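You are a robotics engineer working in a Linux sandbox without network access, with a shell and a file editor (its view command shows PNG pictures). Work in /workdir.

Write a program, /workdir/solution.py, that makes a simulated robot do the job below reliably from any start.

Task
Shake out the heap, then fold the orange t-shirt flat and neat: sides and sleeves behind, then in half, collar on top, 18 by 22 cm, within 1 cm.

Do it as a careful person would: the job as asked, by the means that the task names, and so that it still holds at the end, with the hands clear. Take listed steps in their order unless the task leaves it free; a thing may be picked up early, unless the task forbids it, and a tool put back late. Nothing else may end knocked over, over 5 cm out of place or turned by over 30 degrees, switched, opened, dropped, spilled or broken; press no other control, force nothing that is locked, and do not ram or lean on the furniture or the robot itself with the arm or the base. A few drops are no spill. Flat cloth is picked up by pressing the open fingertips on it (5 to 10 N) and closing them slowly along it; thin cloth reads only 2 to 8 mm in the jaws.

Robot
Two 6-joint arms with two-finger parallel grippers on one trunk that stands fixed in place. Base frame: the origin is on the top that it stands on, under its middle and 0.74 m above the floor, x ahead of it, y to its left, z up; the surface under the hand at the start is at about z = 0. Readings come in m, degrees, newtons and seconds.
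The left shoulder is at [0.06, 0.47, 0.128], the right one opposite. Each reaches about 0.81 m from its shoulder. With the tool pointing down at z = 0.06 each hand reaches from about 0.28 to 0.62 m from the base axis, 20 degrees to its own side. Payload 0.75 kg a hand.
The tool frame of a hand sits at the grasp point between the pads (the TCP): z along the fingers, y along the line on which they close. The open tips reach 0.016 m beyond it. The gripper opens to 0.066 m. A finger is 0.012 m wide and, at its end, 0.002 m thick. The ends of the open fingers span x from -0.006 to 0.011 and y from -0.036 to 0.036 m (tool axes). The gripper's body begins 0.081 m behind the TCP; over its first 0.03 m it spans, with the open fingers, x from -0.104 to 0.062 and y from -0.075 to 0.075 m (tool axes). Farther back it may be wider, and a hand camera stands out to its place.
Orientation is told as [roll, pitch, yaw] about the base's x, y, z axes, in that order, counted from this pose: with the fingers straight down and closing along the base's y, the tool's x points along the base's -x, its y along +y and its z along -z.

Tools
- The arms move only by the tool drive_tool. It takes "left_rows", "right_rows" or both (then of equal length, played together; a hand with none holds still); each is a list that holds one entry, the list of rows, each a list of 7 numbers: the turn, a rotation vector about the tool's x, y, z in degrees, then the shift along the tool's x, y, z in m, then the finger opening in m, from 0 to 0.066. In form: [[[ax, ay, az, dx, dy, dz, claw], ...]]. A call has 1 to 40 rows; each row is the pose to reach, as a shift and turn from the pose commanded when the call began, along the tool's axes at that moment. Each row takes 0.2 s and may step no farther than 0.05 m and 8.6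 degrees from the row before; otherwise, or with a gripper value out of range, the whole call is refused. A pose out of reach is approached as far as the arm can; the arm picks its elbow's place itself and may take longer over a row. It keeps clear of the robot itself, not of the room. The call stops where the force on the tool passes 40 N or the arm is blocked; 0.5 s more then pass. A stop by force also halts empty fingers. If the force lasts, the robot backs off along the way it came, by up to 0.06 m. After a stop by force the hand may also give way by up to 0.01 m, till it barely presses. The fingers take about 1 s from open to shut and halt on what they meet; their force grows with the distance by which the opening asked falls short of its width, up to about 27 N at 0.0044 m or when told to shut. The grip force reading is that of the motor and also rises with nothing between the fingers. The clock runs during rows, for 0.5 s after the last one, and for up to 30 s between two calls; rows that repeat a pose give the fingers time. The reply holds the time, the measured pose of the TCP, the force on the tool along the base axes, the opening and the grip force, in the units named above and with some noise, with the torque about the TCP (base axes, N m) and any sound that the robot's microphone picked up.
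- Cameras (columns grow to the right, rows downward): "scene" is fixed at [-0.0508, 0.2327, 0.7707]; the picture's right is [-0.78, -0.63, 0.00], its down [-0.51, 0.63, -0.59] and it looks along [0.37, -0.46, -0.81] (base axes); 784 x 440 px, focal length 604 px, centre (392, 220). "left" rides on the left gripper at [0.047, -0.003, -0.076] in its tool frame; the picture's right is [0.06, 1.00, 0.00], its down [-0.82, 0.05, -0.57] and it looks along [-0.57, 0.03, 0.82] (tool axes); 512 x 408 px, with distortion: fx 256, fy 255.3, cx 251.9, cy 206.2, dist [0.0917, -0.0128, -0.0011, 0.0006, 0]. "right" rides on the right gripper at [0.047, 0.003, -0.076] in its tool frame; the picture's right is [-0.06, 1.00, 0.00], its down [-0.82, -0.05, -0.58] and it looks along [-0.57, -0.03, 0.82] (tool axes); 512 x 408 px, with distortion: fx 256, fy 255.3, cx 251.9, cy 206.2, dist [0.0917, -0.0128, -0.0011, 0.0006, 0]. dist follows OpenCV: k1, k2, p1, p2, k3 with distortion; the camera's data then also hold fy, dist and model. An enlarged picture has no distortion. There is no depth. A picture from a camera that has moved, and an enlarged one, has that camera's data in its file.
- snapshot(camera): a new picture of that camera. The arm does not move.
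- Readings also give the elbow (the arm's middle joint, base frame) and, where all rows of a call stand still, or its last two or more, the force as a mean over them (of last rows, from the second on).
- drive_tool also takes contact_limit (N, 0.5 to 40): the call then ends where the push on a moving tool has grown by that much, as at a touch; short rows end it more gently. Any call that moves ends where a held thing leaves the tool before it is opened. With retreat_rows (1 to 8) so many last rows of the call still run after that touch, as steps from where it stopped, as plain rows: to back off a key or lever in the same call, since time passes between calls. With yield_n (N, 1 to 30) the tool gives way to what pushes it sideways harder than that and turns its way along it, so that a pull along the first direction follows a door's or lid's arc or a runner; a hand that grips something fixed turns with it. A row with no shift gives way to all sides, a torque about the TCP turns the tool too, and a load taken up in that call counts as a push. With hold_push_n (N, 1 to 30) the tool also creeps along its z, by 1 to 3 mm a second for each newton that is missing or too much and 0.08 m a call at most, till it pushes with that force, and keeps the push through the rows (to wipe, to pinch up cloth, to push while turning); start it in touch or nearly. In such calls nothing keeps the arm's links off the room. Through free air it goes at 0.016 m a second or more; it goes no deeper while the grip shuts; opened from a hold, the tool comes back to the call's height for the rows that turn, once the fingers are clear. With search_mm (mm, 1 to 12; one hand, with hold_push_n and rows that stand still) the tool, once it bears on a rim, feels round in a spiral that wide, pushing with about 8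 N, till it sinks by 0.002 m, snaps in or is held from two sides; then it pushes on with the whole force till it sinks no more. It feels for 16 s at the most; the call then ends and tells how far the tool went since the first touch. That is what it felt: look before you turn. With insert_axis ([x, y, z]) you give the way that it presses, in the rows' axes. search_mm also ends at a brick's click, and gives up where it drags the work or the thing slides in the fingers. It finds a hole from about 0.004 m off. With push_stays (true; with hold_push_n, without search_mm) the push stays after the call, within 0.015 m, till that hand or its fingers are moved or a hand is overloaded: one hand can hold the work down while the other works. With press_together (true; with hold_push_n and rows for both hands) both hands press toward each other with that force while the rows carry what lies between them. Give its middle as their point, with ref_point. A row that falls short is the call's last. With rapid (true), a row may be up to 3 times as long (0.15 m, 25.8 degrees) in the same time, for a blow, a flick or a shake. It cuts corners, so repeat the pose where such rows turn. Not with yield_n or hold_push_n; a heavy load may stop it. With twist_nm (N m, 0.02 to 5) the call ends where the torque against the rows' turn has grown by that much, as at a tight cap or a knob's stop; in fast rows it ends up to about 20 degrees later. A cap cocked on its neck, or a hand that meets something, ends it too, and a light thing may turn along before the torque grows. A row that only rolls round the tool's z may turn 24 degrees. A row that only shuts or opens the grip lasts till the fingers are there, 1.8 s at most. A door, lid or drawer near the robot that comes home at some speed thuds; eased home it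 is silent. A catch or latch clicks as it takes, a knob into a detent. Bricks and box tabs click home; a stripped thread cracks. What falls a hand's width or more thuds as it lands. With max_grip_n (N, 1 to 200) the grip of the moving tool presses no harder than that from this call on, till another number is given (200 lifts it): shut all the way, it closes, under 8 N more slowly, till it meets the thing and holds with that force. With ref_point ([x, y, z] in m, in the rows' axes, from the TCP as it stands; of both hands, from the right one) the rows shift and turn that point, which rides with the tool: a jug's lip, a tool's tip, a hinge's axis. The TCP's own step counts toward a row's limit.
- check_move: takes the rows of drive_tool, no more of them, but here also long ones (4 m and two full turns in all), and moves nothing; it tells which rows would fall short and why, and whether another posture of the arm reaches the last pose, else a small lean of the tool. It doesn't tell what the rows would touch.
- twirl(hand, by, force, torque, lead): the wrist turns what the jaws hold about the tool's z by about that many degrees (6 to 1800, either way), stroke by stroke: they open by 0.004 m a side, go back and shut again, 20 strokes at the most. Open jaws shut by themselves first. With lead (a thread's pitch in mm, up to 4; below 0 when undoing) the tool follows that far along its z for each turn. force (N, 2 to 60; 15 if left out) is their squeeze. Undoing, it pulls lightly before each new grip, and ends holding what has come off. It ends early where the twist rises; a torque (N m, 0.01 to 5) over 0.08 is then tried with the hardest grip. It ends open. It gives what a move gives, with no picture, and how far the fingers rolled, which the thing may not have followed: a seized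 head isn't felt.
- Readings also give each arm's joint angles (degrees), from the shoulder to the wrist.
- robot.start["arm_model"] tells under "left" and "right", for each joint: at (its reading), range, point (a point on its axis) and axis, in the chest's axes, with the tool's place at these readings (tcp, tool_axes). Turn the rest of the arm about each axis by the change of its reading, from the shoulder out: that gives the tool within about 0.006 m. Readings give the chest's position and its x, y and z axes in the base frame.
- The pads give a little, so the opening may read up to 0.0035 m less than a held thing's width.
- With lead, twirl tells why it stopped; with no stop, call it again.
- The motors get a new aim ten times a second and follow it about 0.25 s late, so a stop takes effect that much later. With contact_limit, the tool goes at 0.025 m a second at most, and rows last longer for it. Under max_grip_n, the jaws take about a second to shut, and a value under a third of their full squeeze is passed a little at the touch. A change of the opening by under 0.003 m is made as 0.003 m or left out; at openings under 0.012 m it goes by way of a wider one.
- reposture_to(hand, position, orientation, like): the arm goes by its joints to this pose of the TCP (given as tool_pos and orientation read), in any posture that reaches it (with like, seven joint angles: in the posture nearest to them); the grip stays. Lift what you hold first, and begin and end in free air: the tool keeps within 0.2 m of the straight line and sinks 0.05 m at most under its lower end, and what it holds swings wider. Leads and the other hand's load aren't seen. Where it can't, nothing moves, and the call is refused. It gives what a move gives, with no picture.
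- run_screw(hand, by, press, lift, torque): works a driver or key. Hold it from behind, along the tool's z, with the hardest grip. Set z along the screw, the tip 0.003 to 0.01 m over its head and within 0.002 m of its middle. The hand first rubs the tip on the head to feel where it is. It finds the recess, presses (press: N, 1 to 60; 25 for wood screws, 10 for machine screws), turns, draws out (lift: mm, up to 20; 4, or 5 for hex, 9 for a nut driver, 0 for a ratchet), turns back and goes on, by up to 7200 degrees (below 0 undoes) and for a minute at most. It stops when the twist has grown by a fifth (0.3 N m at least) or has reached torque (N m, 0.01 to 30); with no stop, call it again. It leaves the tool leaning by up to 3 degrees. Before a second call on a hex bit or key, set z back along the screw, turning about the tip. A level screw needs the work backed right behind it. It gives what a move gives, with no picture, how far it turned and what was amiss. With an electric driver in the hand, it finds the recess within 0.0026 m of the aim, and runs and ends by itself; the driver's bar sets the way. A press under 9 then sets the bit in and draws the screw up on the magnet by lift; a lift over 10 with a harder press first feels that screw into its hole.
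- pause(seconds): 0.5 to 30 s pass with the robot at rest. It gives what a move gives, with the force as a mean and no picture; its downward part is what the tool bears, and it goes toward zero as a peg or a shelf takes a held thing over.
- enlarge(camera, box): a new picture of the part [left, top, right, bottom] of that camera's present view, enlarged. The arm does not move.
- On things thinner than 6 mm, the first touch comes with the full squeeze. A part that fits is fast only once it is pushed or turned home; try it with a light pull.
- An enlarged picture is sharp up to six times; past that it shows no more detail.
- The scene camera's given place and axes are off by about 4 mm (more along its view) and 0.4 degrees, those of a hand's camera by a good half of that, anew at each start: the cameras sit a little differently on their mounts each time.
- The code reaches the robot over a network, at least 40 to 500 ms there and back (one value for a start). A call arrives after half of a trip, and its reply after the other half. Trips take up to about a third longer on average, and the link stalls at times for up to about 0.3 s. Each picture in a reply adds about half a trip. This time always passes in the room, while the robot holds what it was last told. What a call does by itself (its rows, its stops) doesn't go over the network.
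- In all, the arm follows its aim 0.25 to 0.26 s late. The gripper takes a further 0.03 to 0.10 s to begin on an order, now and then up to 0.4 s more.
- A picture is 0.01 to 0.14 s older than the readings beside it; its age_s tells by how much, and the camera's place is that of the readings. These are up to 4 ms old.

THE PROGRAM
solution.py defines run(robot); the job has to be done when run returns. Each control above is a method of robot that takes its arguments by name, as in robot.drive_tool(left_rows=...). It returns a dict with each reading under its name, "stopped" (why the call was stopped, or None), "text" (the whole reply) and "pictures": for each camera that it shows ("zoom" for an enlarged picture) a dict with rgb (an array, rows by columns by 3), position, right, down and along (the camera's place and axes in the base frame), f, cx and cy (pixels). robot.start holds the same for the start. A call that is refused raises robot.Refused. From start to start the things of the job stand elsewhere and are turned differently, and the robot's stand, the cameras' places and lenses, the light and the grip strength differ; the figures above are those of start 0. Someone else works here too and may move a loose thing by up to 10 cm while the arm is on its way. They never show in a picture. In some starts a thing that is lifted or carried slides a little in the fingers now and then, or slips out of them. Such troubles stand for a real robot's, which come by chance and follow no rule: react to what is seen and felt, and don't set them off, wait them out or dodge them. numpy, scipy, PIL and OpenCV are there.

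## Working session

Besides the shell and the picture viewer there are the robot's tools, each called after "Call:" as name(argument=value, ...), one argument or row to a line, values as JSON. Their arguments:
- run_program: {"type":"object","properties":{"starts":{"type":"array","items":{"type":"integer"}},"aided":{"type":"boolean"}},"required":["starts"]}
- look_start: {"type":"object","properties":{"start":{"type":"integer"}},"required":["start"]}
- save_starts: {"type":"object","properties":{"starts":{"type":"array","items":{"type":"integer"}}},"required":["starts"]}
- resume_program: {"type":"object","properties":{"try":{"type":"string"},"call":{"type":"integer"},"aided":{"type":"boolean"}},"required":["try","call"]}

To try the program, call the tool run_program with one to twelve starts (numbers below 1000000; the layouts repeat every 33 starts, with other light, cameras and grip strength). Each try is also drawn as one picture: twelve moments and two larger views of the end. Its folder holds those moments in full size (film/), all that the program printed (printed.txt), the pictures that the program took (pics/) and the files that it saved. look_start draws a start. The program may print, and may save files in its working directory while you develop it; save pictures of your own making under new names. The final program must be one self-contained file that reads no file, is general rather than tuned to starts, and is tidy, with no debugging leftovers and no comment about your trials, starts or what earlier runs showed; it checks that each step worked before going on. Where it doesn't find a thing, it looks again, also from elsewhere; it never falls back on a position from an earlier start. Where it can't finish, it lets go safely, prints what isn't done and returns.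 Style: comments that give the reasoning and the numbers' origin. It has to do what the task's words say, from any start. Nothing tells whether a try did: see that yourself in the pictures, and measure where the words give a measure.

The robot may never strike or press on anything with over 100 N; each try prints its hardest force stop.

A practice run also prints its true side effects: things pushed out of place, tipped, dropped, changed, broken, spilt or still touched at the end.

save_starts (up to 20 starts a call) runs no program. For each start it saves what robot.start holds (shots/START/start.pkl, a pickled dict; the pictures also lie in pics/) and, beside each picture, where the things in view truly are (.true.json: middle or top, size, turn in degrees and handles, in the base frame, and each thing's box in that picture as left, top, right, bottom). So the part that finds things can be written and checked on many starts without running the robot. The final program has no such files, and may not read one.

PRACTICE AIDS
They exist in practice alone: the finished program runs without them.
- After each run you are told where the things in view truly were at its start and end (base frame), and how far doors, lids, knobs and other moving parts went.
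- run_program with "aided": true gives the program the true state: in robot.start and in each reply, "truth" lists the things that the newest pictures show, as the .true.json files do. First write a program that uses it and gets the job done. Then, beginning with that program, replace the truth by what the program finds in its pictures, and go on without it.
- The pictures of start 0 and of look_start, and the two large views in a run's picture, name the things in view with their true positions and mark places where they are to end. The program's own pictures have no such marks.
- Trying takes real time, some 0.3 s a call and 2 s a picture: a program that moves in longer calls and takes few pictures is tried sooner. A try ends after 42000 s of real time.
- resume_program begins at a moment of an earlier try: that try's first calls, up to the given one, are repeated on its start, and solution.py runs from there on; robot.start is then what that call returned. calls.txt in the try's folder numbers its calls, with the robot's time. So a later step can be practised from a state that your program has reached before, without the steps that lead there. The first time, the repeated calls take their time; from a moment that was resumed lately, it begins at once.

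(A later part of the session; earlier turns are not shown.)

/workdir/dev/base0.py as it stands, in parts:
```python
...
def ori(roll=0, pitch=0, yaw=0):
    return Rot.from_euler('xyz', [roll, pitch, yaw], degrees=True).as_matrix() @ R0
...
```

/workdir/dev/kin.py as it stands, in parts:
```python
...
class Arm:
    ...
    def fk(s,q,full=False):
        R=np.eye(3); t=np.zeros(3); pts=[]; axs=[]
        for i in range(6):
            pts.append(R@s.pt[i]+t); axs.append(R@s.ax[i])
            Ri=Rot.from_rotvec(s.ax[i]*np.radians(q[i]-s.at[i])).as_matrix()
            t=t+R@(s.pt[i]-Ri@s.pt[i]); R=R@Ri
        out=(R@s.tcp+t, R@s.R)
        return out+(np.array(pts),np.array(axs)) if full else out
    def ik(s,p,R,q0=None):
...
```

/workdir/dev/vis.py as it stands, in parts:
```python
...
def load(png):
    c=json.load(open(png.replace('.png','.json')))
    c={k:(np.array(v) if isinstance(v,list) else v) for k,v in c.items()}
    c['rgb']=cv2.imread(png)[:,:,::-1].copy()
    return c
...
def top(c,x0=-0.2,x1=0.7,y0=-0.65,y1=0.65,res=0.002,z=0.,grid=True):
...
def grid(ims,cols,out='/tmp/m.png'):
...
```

```bash
cd /workdir; grep wall runs/01*/printed.txt; grep -v snap runs/010_start1/printed.txt | cut -c1-190 | tail -42
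```

```text
runs/010_start1/printed.txt:wall 1798625339.9800982 1798625458.1306431
runs/010_start13/printed.txt:wall 1798625339.6732209 1798625451.831242
runs/010_start2/printed.txt:wall 1798625325.8181925 1798625452.8433266
runs/010_start21/printed.txt:wall 1798625284.6940525 1798625397.3626766
    left [0.3323, 0.1395, 0.3408] [-18.3, 20.0, -12.7] F [5.7, -4.9, 2.2] w 0.066 0.0 cmd [0.3  0.19 0.34] q [39.1, 27.6, 0.0, 31.8, 31.6, 125.8, 47.2]
    right [0.3247, -0.1347, 0.3433] [18.1, 17.8, 15.7] F [0.9, 0.6, -4.6] w 0.066 0.0 cmd [ 0.3  -0.19  0.34] q [40.8, 27.1, 0.0, 31.6, 29.9, 125.7, 44.7]
[] t=15.9 real=4.4 stopped=None pics=[]
    left [0.3197, 0.1164, 0.3448] [-15.9, 20.9, -5.0] F [-7.8, 7.6, -7.7] w 0.066 0.1 cmd [0.17 0.19 0.28] q [42.5, 30.1, 0.0, 26.1, 31.8, 126.0, 59.0]
    right [0.311, -0.1119, 0.3488] [16.4, 18.8, 8.6] F [-8.5, -8.2, -7.7] w 0.066 0.1 cmd [ 0.17 -0.19  0.28] q [44.2, 29.7, 0.0, 25.5, 30.5, 126.1, 56.3]
[] t=18.9 real=4.2 stopped=None pics=[]
    left [0.2387, 0.2097, 0.205] [-25.6, 6.1, -43.3] F [4.4, -5.8, 2.2] w 0.04 0.1 cmd [0.25 0.3  0.15] q [39.8, -5.2, 0.0, 104.4, 25.2, 88.7, -4.4]
    right [0.2426, -0.2088, 0.2026] [24.3, 4.4, 46.3] F [5.5, 5.8, 1.5] w 0.04 0.0 cmd [ 0.25 -0.3   0.15] q [40.4, -4.7, 0.0, 103.9, 23.8, 88.1, -7.3]
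[] t=20.3 real=2.9 stopped=None pics=[]
    left [0.2015, 0.1855, 0.1099] [-25.4, 5.1, -42.8] F [0.9, -1.3, 2.2] w 0.04 0.1 cmd [0.25 0.3  0.04] q [47.7, -2.0, 0.0, 119.8, 28.0, 67.6, -6.1]
    right [0.2071, -0.1851, 0.1084] [24.1, 3.6, 46.2] F [1.1, 1.6, 2.3] w 0.04 0.1 cmd [ 0.25 -0.3   0.04] q [47.9, -1.2, 0.0, 118.8, 26.3, 67.6, -8.9]
[] t=21.8 real=3.3 stopped=None pics=[]
    left [0.1973, 0.1811, 0.0962] [-25.4, 5.0, -42.7] F [1.9, -0.1, 3.0] w 0.04 0.1 cmd [0.25  0.3   0.025] q [48.9, -0.6, 0.0, 121.2, 28.8, 64.6, -6.5]
    right [0.2026, -0.1817, 0.0934] [24.1, 3.5, 46.1] F [1.1, 0.4, 3.9] w 0.04 0.0 cmd [ 0.25  -0.3    0.025] q [48.9, 0.1, 0.0, 120.5, 27.0, 64.4, -9.3]
[] t=23.2 real=2.9 stopped=None pics=[]
    left [0.1944, 0.179, 0.0876] [-25.3, 5.1, -42.7] F [2.2, -0.6, 3.5] w 0.04 0.0 cmd [0.25  0.3   0.016] q [49.5, 0.3, 0.0, 122.0, 29.2, 62.9, -6.9]
    right [0.1997, -0.1787, 0.0855] [24.1, 3.5, 46.1] F [0.9, 0.6, 2.9] w 0.04 0.0 cmd [ 0.25  -0.3    0.016] q [49.7, 0.9, 0.0, 121.2, 27.5, 62.7, -9.5]
[] t=24.6 real=3.3 stopped=None pics=[]
    left [0.1918, 0.1773, 0.0826] [-25.4, 5.1, -42.7] F [1.9, 0.6, 3.8] w 0.04 0.1 cmd [0.25 0.3  0.01] q [50.0, 0.8, 0.0, 122.6, 29.6, 61.8, -7.1]
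    right [0.198, -0.1776, 0.0799] [24.1, 3.5, 46.0] F [0.8, 0.6, 4.1] w 0.04 0.0 cmd [ 0.25 -0.3   0.01] q [50.0, 1.5, 0.0, 121.7, 27.9, 61.5, -9.8]
[] t=26.1 real=3.1 stopped=None pics=[]
    left [0.19, 0.1749, 0.0774] [-25.4, 5.1, -42.7] F [1.1, -1.0, 3.6] w 0.04 0.0 cmd [0.25  0.3   0.004] q [50.6, 1.4, 0.0, 123.0, 30.0, 60.6, -7.2]
    right [0.1954, -0.1753, 0.0749] [24.1, 3.5, 46.1] F [0.9, 0.0, 2.7] w 0.04 0.0 cmd [ 0.25  -0.3    0.004] q [50.6, 2.1, 0.0, 122.1, 28.2, 60.5, -9.9]
[] t=29.4 real=5.1 stopped=None pics=[]
    left [0.1895, 0.1751, 0.0769] [-25.4, 5.1, -42.7] F [0.0, 0.2, 3.1] w 0.0 25.7 cmd [0.25  0.3   0.004] q [50.6, 1.5, 0.0, 123.0, 30.0, 60.6, -7.2]
    right [0.1949, -0.1755, 0.0744] [24.2, 3.5, 46.3] F [0.3, 1.4, 2.7] w 0.0 25.9 cmd [ 0.25  -0.3    0.004] q [50.7, 2.1, 0.0, 122.2, 28.3, 60.5, -10.2]
[] t=31.9 real=3.0 stopped=None pics=[]
    left [0.1985, 0.1887, 0.1085] [-25.4, 6.7, -43.8] F [-1.2, -0.4, -5.1] w 0.0 25.4 cmd [0.25 0.3  0.05] q [47.7, -1.4, 0.0, 119.6, 27.7, 69.2, -6.4]
    right [0.2053, -0.1888, 0.1076] [24.4, 4.7, 46.9] F [0.3, 1.4, -4.1] w 0.0 26.6 cmd [ 0.25 -0.3   0.05] q [47.5, -1.0, 0.0, 118.9, 26.4, 68.8, -9.5]
[] t=33.8 real=4.5 stopped=None pics=[]
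    left [0.3146, 0.3218, 0.0308] [-26.1, 6.0, -43.3] F [-6.7, 1.8, 0.7] w 0.0 25.5 cmd [0.45 0.3  0.05] q [16.5, 11.8, 0.0, 120.2, 22.3, 67.2, -37.7]
    right [0.3316, -0.3149, 0.0323] [25.0, 4.0, 46.1] F [-6.7, -1.8, 1.7] w 0.0 25.8 cmd [ 0.45 -0.3   0.05] q [17.2, 13.5, 0.0, 116.6, 21.5, 67.5, -39.4]
[] t=35.8 real=3.9 stopped=None pics=[]
    left [0.3161, 0.3219, 0.0298] [-26.2, 5.9, -43.6] F [-6.6, 0.3, 1.1] w 0.04 0.1 cmd [0.45 0.3  0.05] q [16.4, 12.1, 0.0, 119.9, 22.3, 67.3, -38.1]
    right [0.3329, -0.3151, 0.0315] [25.0, 4.0, 46.6] F [-2.1, -0.3, 1.2] w 0.04 0.1 cmd [ 0.45 -0.3   0.05] q [17.2, 13.8, 0.0, 116.2, 21.4, 67.6, -39.9]
[] t=37.4 real=3.0 stopped=stopped in row 4 (left hand): the force on the tool passed its limit at 49 N (the readings are from after the stop); the commanded pose is now the measured one pic
    left [0.3186, 0.3211, 0.0246] [-25.8, 4.8, -42.4] F [-2.9, 0.4, 2.5] w 0.0396 0.1 cmd [0.45  0.3   0.008] q [16.1, 12.3, 0.0, 120.7, 23.2, 65.1, -38.5]
    right [0.3348, -0.3138, 0.0259] [23.8, 2.7, 45.4] F [-0.7, -0.9, 5.0] w 0.0395 0.1 cmd [ 0.45  -0.3    0.008] q [17.3, 13.6, 0.0, 117.5, 21.8, 64.6, -39.7]
[] t=39.4 real=4.5 stopped=None pics=[]
    left [0.3198, 0.3141, 0.1221] [-20.2, 17.7, -14.4] F [0.5, -0.2, -4.3] w 0.04 0.2 cmd [0.4 0.3 0.1] q [17.2, 2.9, 0.0, 111.5, 21.3, 82.8, 0.1]
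    right [0.3301, -0.3071, 0.1243] [19.8, 14.9, 17.4] F [-0.6, -0.7, -3.3] w 0.04 0.0 cmd [ 0.4 -0.3  0.1] q [18.5, 3.7, 0.0, 109.4, 20.3, 82.0, -1.9]
wall 1798625339.9800982 1798625458.1306431
```

```bash
cd /workdir; grep -h "stopped\|short" runs/010_start1/replies.txt; cat > /tmp/lag.py <<'EOF'
import sys; sys.path.insert(0,'/workdir/dev')
from vis import *; from kin import Arm; from base0 import ori
from scipy.spatial.transform import Rotation as Rot
np.set_printoptions(precision=2,suppress=True,linewidth=190)
I=[0,1,3,4,5,6]
for s in (1,2,13,21):
    st,D,M=pickle.load(open(f'/workdir/runs/010_start{s}/calib.pkl','rb'))
    for h in('left','right'):
        a=Arm(st,h); cmd=None; prev=None
        tracked=(np.array(st[h+'_tool_pos']),ori(*st[h+'_orientation'])); real=tracked
        for bef,aft,c in M:
            # the real command follows the same relative motion
            dR=tracked[1].T@c[h][1]; dp=tracked[1].T@(c[h][0]-tracked[0]); old=real; real=(real[0]+real[1]@dp, real[1]@dR); tracked=c[h]
            if aft['stopped']: real=(np.array(aft[h+'_tool_pos']),ori(*aft[h+'_orientation'])); continue
            q=np.array(aft[h+'_joint angles'])[I]; qc,e=a.ik(*real,q); qo,_=a.ik(*old,q)
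            pf,Rf,jp,ja=a.fk(q,True); J=np.vstack([np.cross(ja,pf-jp).T,ja.T]); tau=J.T@np.r_[aft[h+'_force'],aft[h+'_wrist_torque']]
            if s in(1,) or (s==21 and h=='left'): print(s,h[0],'move',(qc-qo).round(1),'lag',q-qc,'tau',tau,'dp',(np.array(aft[h+'_tool_pos'])-real[0])*1000)
EOF
python3 /tmp/lag.py
```

```text
left hand out of reach, approached as far as the arm can: row 2 (row 2: joint 5 at its end (1 is at the shoulder); short by 0.02 m and 8.0 degrees)
right hand out of reach, approached as far as the arm can: row 2 (row 2: joint 5 at its end (1 is at the shoulder); short by 0.02 m and 8.0 degrees)
left hand out of reach, approached as far as the arm can: row 2 (row 2: joint 5 at its end (1 is at the shoulder); short by 0.019 m and 8.0 degrees)
right hand out of reach, approached as far as the arm can: row 2 (row 2: joint 5 at its end (1 is at the shoulder); short by 0.01 m and 4.0 degrees)
left hand out of reach, approached as far as the arm can: row 2 (row 2: joint 5 at its end (1 is at the shoulder); short by 0.029 m and 8.0 degrees)
right hand out of reach, approached as far as the arm can: row 2 (row 2: joint 5 at its end (1 is at the shoulder); short by 0.029 m and 8.0 degrees)
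stopped in row 4 (left hand): the force on the tool passed its limit at 49 N (the readings are from after the stop); the commanded pose is now the measured one
1 l move [-31.  -46.2  42.2  14.3   7.9 -24.6] lag [-0.63 -0.52  0.14  0.17 -0.06 -0.48] tau [ 0.16  0.06 -1.86  0.53 -1.12  0.1 ] dp [-0.7  1.6  1.5]
1 l move [ 34.4  23.3 -30.4   7.3  -9.6  38. ] lag [-0.43 -0.9   1.06 -0.24  0.09 -0.31] tau [ 0.26  0.85  2.61 -0.43  1.79 -0.05] dp [0.2 5.5 0. ]
1 l move [-18.8  24.6 -25.6  14.5  14.6  -6.5] lag [-0.15 -0.56  0.64 -0.04 -0.17  0.02] tau [ 1.2   1.03  2.73 -0.39  2.48  0.01] dp [-1.1  1.8  1.6]
1 l move [  1.   27.  -37.2 -28.9   6.5 -55. ] lag [ -1.13 -21.63  30.    27.38  -0.7   48.81] tau [1.84 0.41 2.21 0.26 2.47 0.03] dp [-78.7 -24.8  58.7]
1 l move [ 11.6 -43.2  57.5  -7.2 -12.2 -44.6] lag [-10.32  20.88 -27.71  31.63  12.01  87.84] tau [-0.51  0.81 -0.56 -0.11 -1.3   0.02] dp [ 32.3 -50.5   0.8]
1 l move [ 19.1 -17.1  32.    0.  -14.9  59.2] lag [-26.06  40.48 -65.46  31.79  27.15  40.48] tau [ 0.9   1.    1.94 -0.06  2.25 -0.08] dp [149.7 -73.6  64.8]
1 l move [-26.7  -7.1  31.8  -0.1 -24.7 -66.7] lag [ -2.05  12.31 -19.    25.24  14.57  43.78] tau [-0.13 -0.04 -2.13  0.66 -1.28  0.05] dp [-11.3 -90.3  55. ]
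1 l move [ -0.   11.   13.1  -0.  -24.1   0. ] lag [  5.85   4.49 -16.7   28.05  17.59  42.06] tau [-0.09 -0.58 -0.95  0.22 -0.16  0.07] dp [ -48.5 -114.5   69.9]
1 l move [-0.   2.3  1.2  0.  -3.5 -0. ] lag [  7.05   3.58 -16.51  28.86  18.11  41.66] tau [-0.5  -0.89 -1.12  0.01 -0.16 -0.  ] dp [ -52.7 -118.9   71.2]
1 l move [-0.   1.5  0.6  0.  -2.1 -0. ] lag [  7.65   3.   -16.36  29.25  18.54  41.26] tau [-0.54 -1.   -1.36  0.1  -0.19  0.05] dp [ -55.6 -121.    71.6]
1 l move [-0.   1.   0.4  0.  -1.4 -0. ] lag [  8.15   2.48 -16.16  29.65  18.86  41.06] tau [-0.6  -1.1  -1.08 -0.03 -0.03  0.02] dp [ -58.2 -122.7   72.6]
1 l move [-0.   1.1  0.4  0.  -1.4 -0. ] lag [  8.75   2.02 -16.14  30.05  19.09  40.96] tau [-0.18 -1.1  -1.3   0.25 -0.12  0.03] dp [ -60.  -125.1   73.4]
1 l move [ 0.  0. -0. -0.  0.  0.] lag [  8.75   2.12 -16.14  30.05  19.09  40.96] tau [-0.11 -0.9  -0.65  0.23  0.12  0.09] dp [ -60.5 -124.9   72.9]
1 l move [ 0.  -7.3 -3.5 -0.  10.8  0. ] lag [  5.84   6.51 -16.02  27.76  16.88  41.75] tau [ 0.37  1.39  1.28 -0.16 -0.16 -0.05] dp [ -51.5 -111.3   58.5]
1 l move [-18.3  28.2 -38.2   0.   10.1 -18.3] lag [-7.08 -8.43 22.82 22.35  4.81 28.75] tau [ 0.43  0.58  2.62 -0.13  1.42  0.11] dp [-135.4   21.8  -19.2]
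1 l move [ 0. -0.  0.  0.  0.  0.] lag [-7.18 -8.13 22.52 22.35  4.91 28.35] tau [0.81 0.23 2.17 0.03 1.19 0.07] dp [-133.9   21.9  -20.2]
1 l move [  1.4 -10.1  -9.9  -1.7  18.1  38.9] lag [-0.31  0.62  0.77 -0.15 -0.39 -0.42] tau [-0.04  1.07  0.59 -0.19 -0.53 -0.08] dp [-1.91  2.58 -6.72]
1 r move [-28.5 -29.4  22.   14.1  11.5 -22. ] lag [-0.37  0.08 -0.18  0.27 -0.27 -0.52] tau [-0.04 -0.04 -1.58  0.24 -0.89  0.14] dp [1.7 0.1 0.5]
1 r move [ 34.4  23.3 -30.4   7.3  -9.5  38.1] lag [-0.3  -0.49  0.83 -0.25  0.17 -0.68] tau [ 0.17  0.71  2.65 -0.51  1.91 -0.08] dp [ 0.5 -4.3 -1. ]
1 r move [-18.8  24.7 -25.6  14.5  14.7  -6.5] lag [-0.02 -0.07 -0.15 -0.05  0.5  -0.17] tau [ 1.02  0.63  2.55 -0.4   2.66 -0.07] dp [-0.8 -1.9  1.3]
1 r move [  1.   27.1 -37.5 -28.9   6.5 -55. ] lag [ -1.11 -21.62  30.    27.16  -0.6   49.01] tau [1.6  0.57 2.1  0.14 2.22 0.06] dp [-77.6  24.5  58.1]
1 r move [ 11.6 -43.2  57.6  -7.2 -12.2 -44.6] lag [ -8.6   20.4  -27.96  29.93  11.91  85.36] tau [-0.28  2.07  0.94 -0.42 -0.35  0.08] dp [24.7 55.3  3.3]
1 r move [ 19.1 -17.1  32.    0.  -14.9  59.2] lag [-24.34  40.11 -66.11  30.49  27.24  37.8 ] tau [ 1.06  0.72  1.91  0.02  2.39 -0.05] dp [141.   78.1  68.8]
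1 r move [-26.7  -7.1  31.8  -0.1 -24.7 -66.7] lag [ -1.42  12.84 -19.55  23.84  13.97  40.92] tau [-0.5   0.24 -2.12  0.45 -1.48  0.15] dp [-7.4 91.2 52.6]
1 r move [ -0.   11.   13.1  -0.  -24.1   0. ] lag [  6.08   5.3  -17.75  26.34  17.61  39.3 ] tau [-0.12 -0.63 -1.09  0.24 -0.23  0.09] dp [-42.9 114.9  68.4]
1 r move [-0.   2.3  1.2  0.  -3.5 -0. ] lag [  7.08   4.29 -17.26  27.04  17.93  38.9 ] tau [-0.29 -1.13 -1.21  0.21 -0.04  0.08] dp [-47.4 118.3  68.4]
1 r move [-0.   1.5  0.6  0.  -2.1 -0. ] lag [  7.88   3.61 -17.21  27.54  18.36  38.7 ] tau [-0.19 -0.82 -0.94  0.14 -0.04  0.07] dp [-50.3 121.3  69.5]
1 r move [-0.   1.   0.4  0.  -1.4 -0. ] lag [  8.18   3.19 -17.11  27.94  18.59  38.4 ] tau [-0.15 -1.2  -1.21  0.25  0.01  0.06] dp [-52.  122.4  69.9]
1 r move [-0.   1.1  0.4  0.  -1.4 -0. ] lag [  8.79   2.73 -17.09  28.24  19.01  38.3 ] tau [-0.3  -0.71 -0.69  0.09  0.05  0.1 ] dp [-54.6 124.7  70.9]
1 r move [-0.  0.  0.  0. -0.  0.] lag [  8.89   2.73 -16.99  28.34  19.01  38.  ] tau [ 0.1  -0.77 -0.96  0.28 -0.04  0.06] dp [-55.1 124.5  70.4]
1 r move [ 0.  -7.3 -3.5 -0.  10.8  0. ] lag [  5.68   6.93 -16.77  26.45  16.49  38.7 ] tau [ 0.17  1.06  0.47 -0.1  -0.46 -0.12] dp [-44.7 111.2  57.6]
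1 r move [-18.3  28.2 -38.3   0.   10.1 -18.3] lag [-6.35 -6.72 19.18 21.54  5.12 27.08] tau [ 0.45  0.29  2.43 -0.07  1.53  0.13] dp [-118.4  -14.9  -17.7]
1 r move [-0. -0.  0. -0. -0.  0.] lag [-6.35 -6.42 18.78 21.44  5.22 26.58] tau [ 0.19 -0.06  0.67  0.04  0.55  0.09] dp [-117.1  -15.1  -18.5]
1 r move [  1.6 -10.4  -8.9  -1.6  17.6  38.5] lag [-0.45  0.5   0.78  0.09 -0.18 -0.7 ] tau [-0.06  0.87  0.84 -0.29 -0.16 -0.09] dp [-2.01 -2.85 -5.84]
21 l move [-17.5 -25.    7.   14.2  21.9 -11.1] lag [-0.39  0.1   0.03  0.16 -0.18 -0.45] tau [-0.02  0.42 -0.42  0.04 -0.66  0.09] dp [ 1.5  0.3 -0.2]
21 l move [ 34.4  23.3 -30.4   7.3  -9.6  38.1] lag [-0.12 -0.48  0.54 -0.55  0.18 -0.21] tau [ 0.6   1.03  2.93 -0.36  1.79 -0.09] dp [ 0.4  3.8 -0.8]
21 l move [-18.8  24.7 -25.6  14.5  14.6  -6.5] lag [-0.04  0.07  0.31 -0.25 -0.17 -0.27] tau [ 1.61  0.87  2.76 -0.25  2.65 -0.03] dp [ 1.4  0.4 -2.2]
21 l move [  1.   27.4 -38.1 -28.8   6.5 -54.9] lag [ -1.11 -20.88  29.4   27.08  -0.2   49.11] tau [1.8  1.15 2.51 0.09 2.41 0.04] dp [-75.6 -26.1  55.7]
21 l move [ 11.6 -43.2  57.5  -7.3 -12.2 -44.6] lag [ -8.52  20.67 -28.8   29.63  12.    85.44] tau [-0.6  -0.08 -1.31  0.04 -1.71  0.07] dp [ 25.8 -56.1   4.6]
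21 l move [ 19.1 -17.1  32.1   0.  -14.9  59.2] lag [-23.36  40.91 -66.58  29.98  26.34  40.99] tau [ 1.09  1.3   2.28 -0.08  2.51 -0.04] dp [139.7 -86.8  63.9]
21 l move [-26.7  -7.1  31.8  -0.1 -24.7 -66.7] lag [  0.83  13.03 -20.01  24.06  13.45  45.66] tau [-0.61  0.19 -2.2   0.32 -1.51  0.08] dp [ -15.4 -101.4   53.9]
21 l move [ -0.   11.   13.1   0.  -24.1  -0. ] lag [  8.65   5.81 -18.22  26.65  16.59  44.37] tau [-0.25 -1.03 -1.34  0.23 -0.21  0.05] dp [ -52.2 -126.2   67.9]
21 l move [-0.   2.3  1.2 -0.  -3.5  0. ] lag [  9.65   4.6  -17.93  27.35  17.21  43.87] tau [-0.24 -1.27 -1.51  0.29 -0.12  0.06] dp [ -56.8 -129.2   69.2]
21 l move [-0.   1.5  0.6 -0.  -2.1  0. ] lag [ 10.25   4.02 -17.78  27.75  17.74  43.57] tau [-0.48 -0.78 -1.13  0.02 -0.2   0.04] dp [ -59.4 -131.5   70.2]
21 l move [-0.   1.   0.4 -0.  -1.4  0. ] lag [ 10.55   3.6  -17.88  28.05  18.06  43.36] tau [-0.08 -1.22 -1.32  0.26 -0.03  0.04] dp [ -60.3 -132.9   71.1]
21 l move [-0.   1.1  0.4 -0.  -1.4  0. ] lag [ 10.85   3.24 -17.65  28.45  18.29  42.86] tau [ 0.06 -1.23 -1.36  0.36 -0.04  0.02] dp [ -61.9 -134.    70.8]
21 l move [ 0.  0.  0. -0. -0. -0.] lag [ 11.05   3.24 -17.55  28.45  18.09  42.66] tau [-0.49 -0.57 -0.99  0.09 -0.27 -0.04] dp [ -62.5 -134.3   70.2]
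21 l move [ 0.  -7.3 -3.5  0.  10.8 -0. ] lag [  8.25   7.24 -17.13  26.25  15.57  44.07] tau [ 0.24  1.32  1.18 -0.19 -0.17 -0.02] dp [ -53.7 -120.5   56.8]
21 l move [-18.3  28.2 -38.2  -0.   10.1 -18.3] lag [-4.27 -9.12 22.51 21.95  3.5  31.06] tau [ 0.34  0.8   2.86 -0.17  1.48  0.13] dp [-135.5    9.   -16.9]
21 l move [-0.  0.  0.  0.  0.  0.] lag [-4.47 -8.92 22.31 22.05  3.4  30.56] tau [ 0.73  0.17  2.3  -0.11  1.51  0.02] dp [-134.2    8.7  -17.6]
21 l move [  1.7 -10.4  -9.4  -1.9  17.9  39.2] lag [-0.12  0.51  0.67 -0.03 -0.19 -0.06] tau [-0.    1.1   0.93 -0.36 -0.3  -0.11] dp [-2.55  1.45 -5.2 ]
```

```bash
cd /workdir; cat > /tmp/t.py <<'EOF'
import sys; sys.path.insert(0,'/workdir/dev')
from vis import *
ims=[]
for s in (1,13,21):
    st,D,M=pickle.load(open(f'/workdir/runs/010_start{s}/calib.pkl','rb'))
    for k in (0,3):
        c=D[k]['pic']; t=top(c,0.02,0.62,-0.4,0.4,0.0016,grid=False)
        g=np.log(t[...,1].astype(np.float32)+10); B=lambda a,s: cv2.GaussianBlur(a,(0,0),s)
        f=B(g,1.2)-B(g,5); f=f/np.sqrt(B(f*f,10)+0.003**2)
        ims+=[t,np.clip(128+50*f,0,255).astype(np.uint8)]
grid(ims,4)
EOF
python3 /tmp/t.py
```

```text
(no output)
```

View /tmp/m.png

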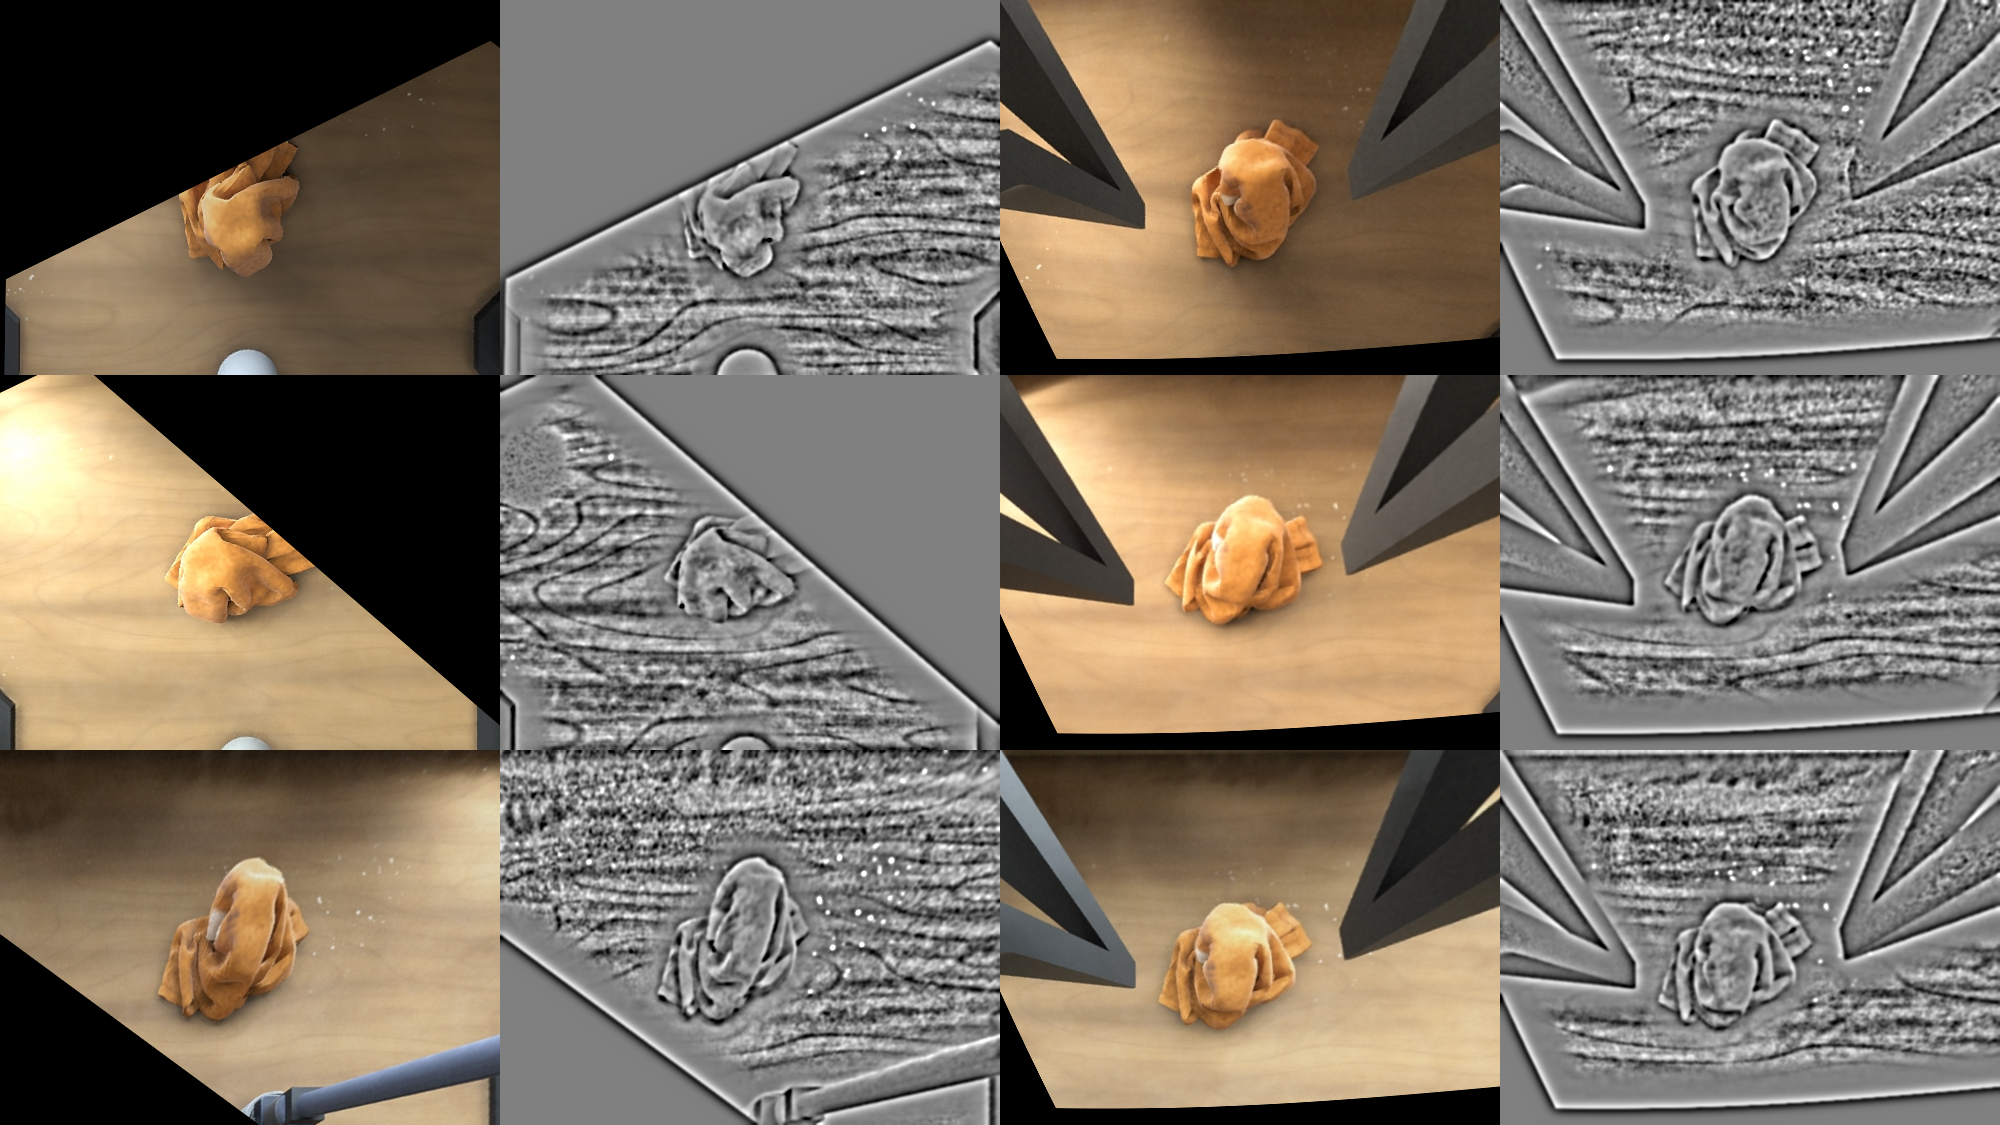

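```bash
cd /workdir; cat > /tmp/t.py <<'EOF'
import sys; sys.path.insert(0,'/workdir/dev')
from vis import *
ims=[]
pics=[]
for s,k in ((1,3),(2,3),(13,0),(21,4)):
    st,D,M=pickle.load(open(f'/workdir/runs/010_start{s}/calib.pkl','rb')); pics.append(D[k]['pic'])
pics+=[load('runs/008_start0/pics/031_right.png'),load('shots/3/pics/000_scene.png'),load('shots/7/pics/000_scene.png'),load('shots/23/pics/000_scene.png')]
for c in pics:
    t=top(c,0.05,0.6,-0.3,0.3,0.002,grid=False)
    a=cv2.GaussianBlur(t.astype(np.float32),(0,0),0.7)+3
    cm=lambda v,lo,hi: cv2.applyColorMap(np.clip((v-lo)/(hi-lo)*255,0,255).astype(np.uint8),cv2.COLORMAP_TURBO)[:,:,::-1]
    ims+=[t,cm(np.log(a[...,0]/a[...,2]),0.2,1.6),cm(np.log(a[...,0]/a[...,1]),0.0,0.7)]
grid(ims,6)
EOF
python3 /tmp/t.py
```

```text
(no output)
```

View /tmp/m.png

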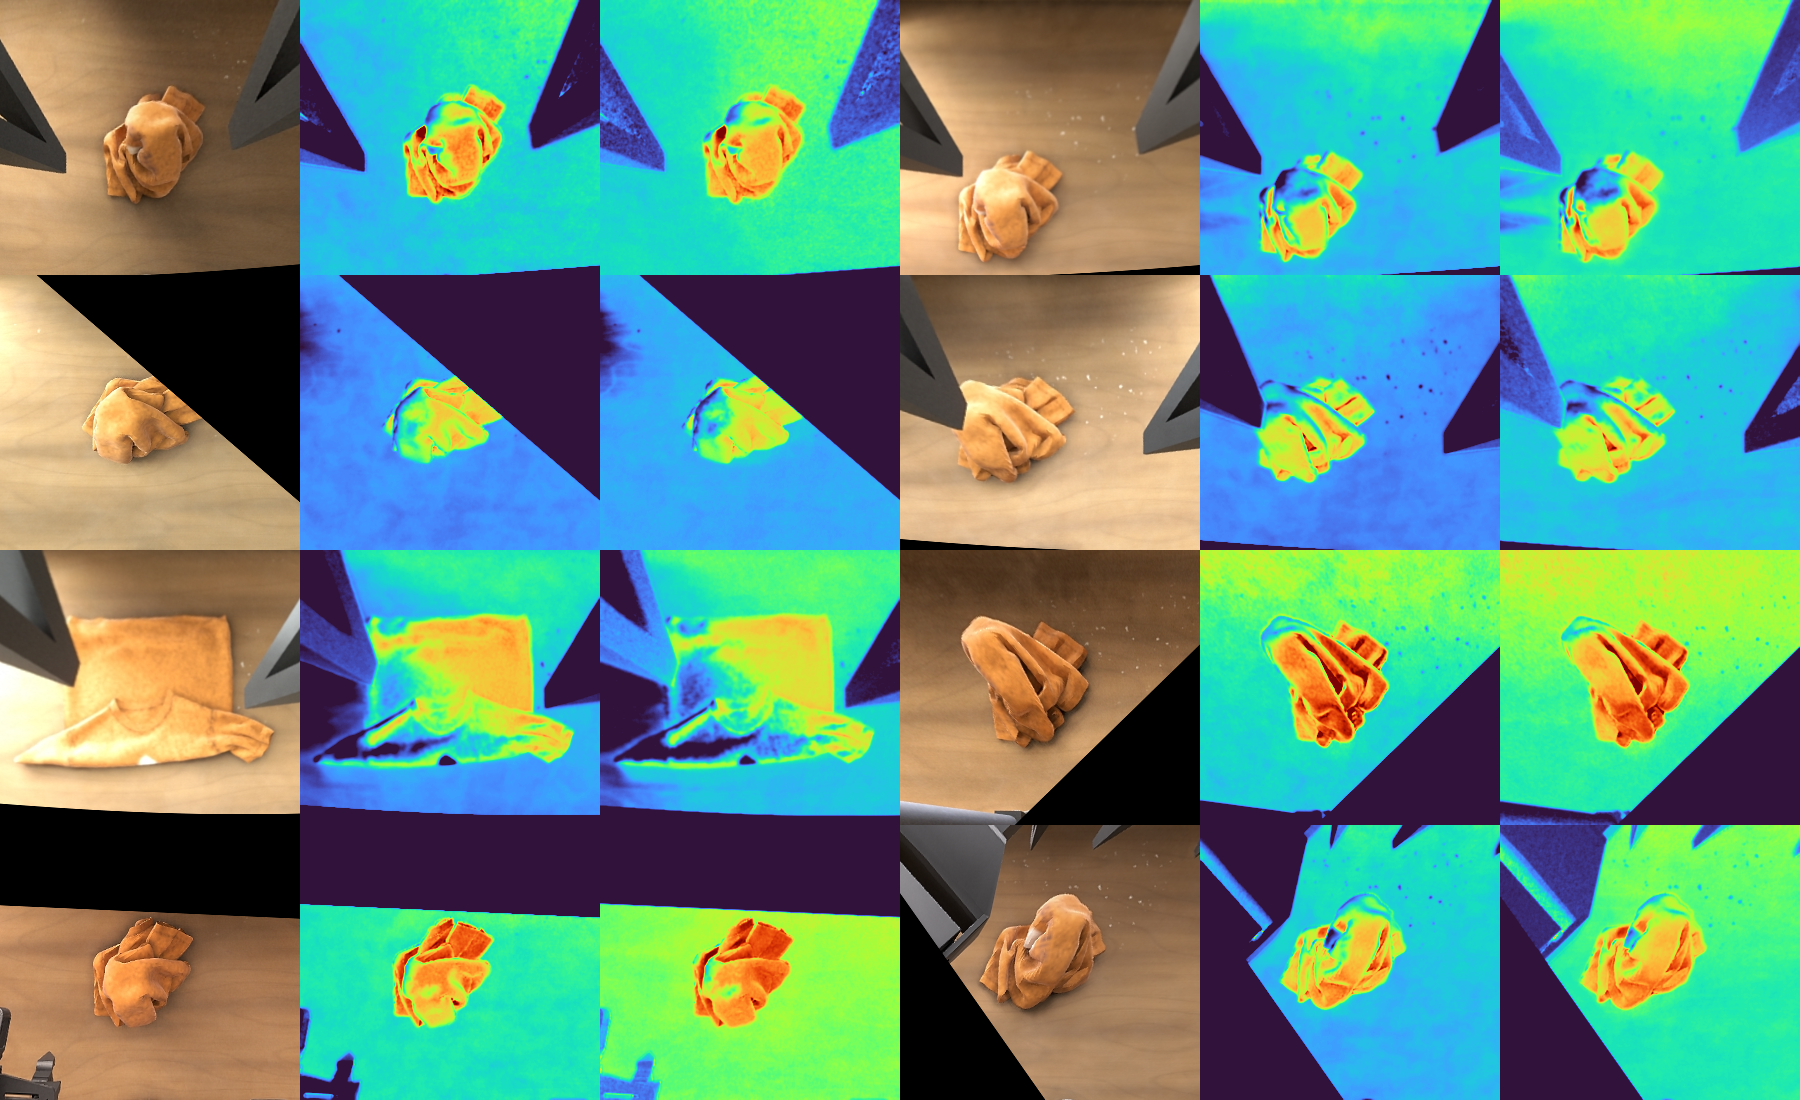

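```bash
cd /workdir; cat > /tmp/t.py <<'EOF'
import sys; sys.path.insert(0,'/workdir/dev')
from vis import *; from base0 import ori
np.set_printoptions(precision=3,suppress=True,linewidth=190)
ims=[]
for i in range(0,32):
    st=pickle.load(open(f'shots/{i}/start.pkl','rb'))
    for h in('left','right'):
        c=st['pictures'][h]; R=ori(*st[h+'_orientation']); p=np.array(st[h+'_tool_pos'])
        if i<14 and h=='left': print(i,h,R.T@(c['position']-p),R.T@c['along'],R.T@c['right'],c['f'],c['fy'],c['cx'],c['cy'],c['dist'],c['rgb'].shape,c.get('model'), st[h+'_orientation'])
        if h=='left': ims.append(cv2.resize(c['rgb'],(256,204)))
grid(ims,8)
EOF
python3 /tmp/t.py
```

```text
0 left [ 0.048 -0.003 -0.075] [-0.574  0.035  0.818] [ 0.06   0.998 -0.001] 256.0 255.3 251.9 206.2 [ 0.092 -0.013 -0.001  0.001  0.   ] (408, 512, 3) radial [1.1, 0.6, -0.5]
1 left [ 0.047 -0.003 -0.075] [-0.573  0.035  0.819] [ 0.061  0.998 -0.   ] 256.0 255.3 251.9 206.2 [ 0.092 -0.013 -0.001  0.001  0.   ] (408, 512, 3) radial [1.0, 0.7, -0.2]
2 left [ 0.046 -0.003 -0.075] [-0.574  0.034  0.818] [ 0.058  0.998 -0.001] 256.0 255.3 251.9 206.2 [ 0.092 -0.013 -0.001  0.001  0.   ] (408, 512, 3) radial [0.7, 0.9, -0.2]
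3 left [ 0.047 -0.002 -0.075] [-0.574  0.034  0.818] [ 0.058  0.998 -0.001] 256.0 255.3 251.9 206.2 [ 0.092 -0.013 -0.001  0.001  0.   ] (408, 512, 3) radial [1.0, 0.9, -0.3]
4 left [ 0.047 -0.002 -0.075] [-0.573  0.034  0.819] [0.059 0.998 0.001] 256.0 255.3 251.9 206.2 [ 0.092 -0.013 -0.001  0.001  0.   ] (408, 512, 3) radial [1.0, 0.8, -0.3]
5 left [ 0.048 -0.003 -0.075] [-0.574  0.034  0.818] [ 0.059  0.998 -0.   ] 256.0 255.3 251.9 206.2 [ 0.092 -0.013 -0.001  0.001  0.   ] (408, 512, 3) radial [0.9, 0.8, -0.3]
6 left [ 0.046 -0.002 -0.075] [-0.574  0.033  0.818] [0.059 0.998 0.001] 256.0 255.3 251.9 206.2 [ 0.092 -0.013 -0.001  0.001  0.   ] (408, 512, 3) radial [0.9, 0.7, -0.3]
7 left [ 0.048 -0.003 -0.075] [-0.574  0.033  0.818] [0.06  0.998 0.001] 256.0 255.3 251.9 206.2 [ 0.092 -0.013 -0.001  0.001  0.   ] (408, 512, 3) radial [0.8, 0.8, -0.2]
8 left [ 0.046 -0.003 -0.075] [-0.574  0.034  0.818] [0.06  0.998 0.001] 256.0 255.3 251.9 206.2 [ 0.092 -0.013 -0.001  0.001  0.   ] (408, 512, 3) radial [1.0, 0.9, -0.2]
9 left [ 0.046 -0.003 -0.075] [-0.575  0.033  0.818] [0.059 0.998 0.001] 256.0 255.3 251.9 206.2 [ 0.092 -0.013 -0.001  0.001  0.   ] (408, 512, 3) radial [1.0, 0.8, -0.4]
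10 left [ 0.047 -0.002 -0.075] [-0.573  0.036  0.819] [ 0.06   0.998 -0.002] 256.0 255.3 251.9 206.2 [ 0.092 -0.013 -0.001  0.001  0.   ] (408, 512, 3) radial [0.8, 0.9, -0.2]
11 left [ 0.048 -0.003 -0.075] [-0.573  0.035  0.819] [ 0.059  0.998 -0.002] 256.0 255.3 251.9 206.2 [ 0.092 -0.013 -0.001  0.001  0.   ] (408, 512, 3) radial [1.0, 0.6, -0.3]
12 left [ 0.047 -0.004 -0.075] [-0.573  0.034  0.819] [0.059 0.998 0.   ] 256.0 255.3 251.9 206.2 [ 0.092 -0.013 -0.001  0.001  0.   ] (408, 512, 3) radial [1.2, 0.8, -0.4]
13 left [ 0.047 -0.004 -0.075] [-0.575  0.034  0.817] [0.06  0.998 0.001] 256.0 255.3 251.9 206.2 [ 0.092 -0.013 -0.001  0.001  0.   ] (408, 512, 3) radial [0.9, 0.8, -0.4]
```

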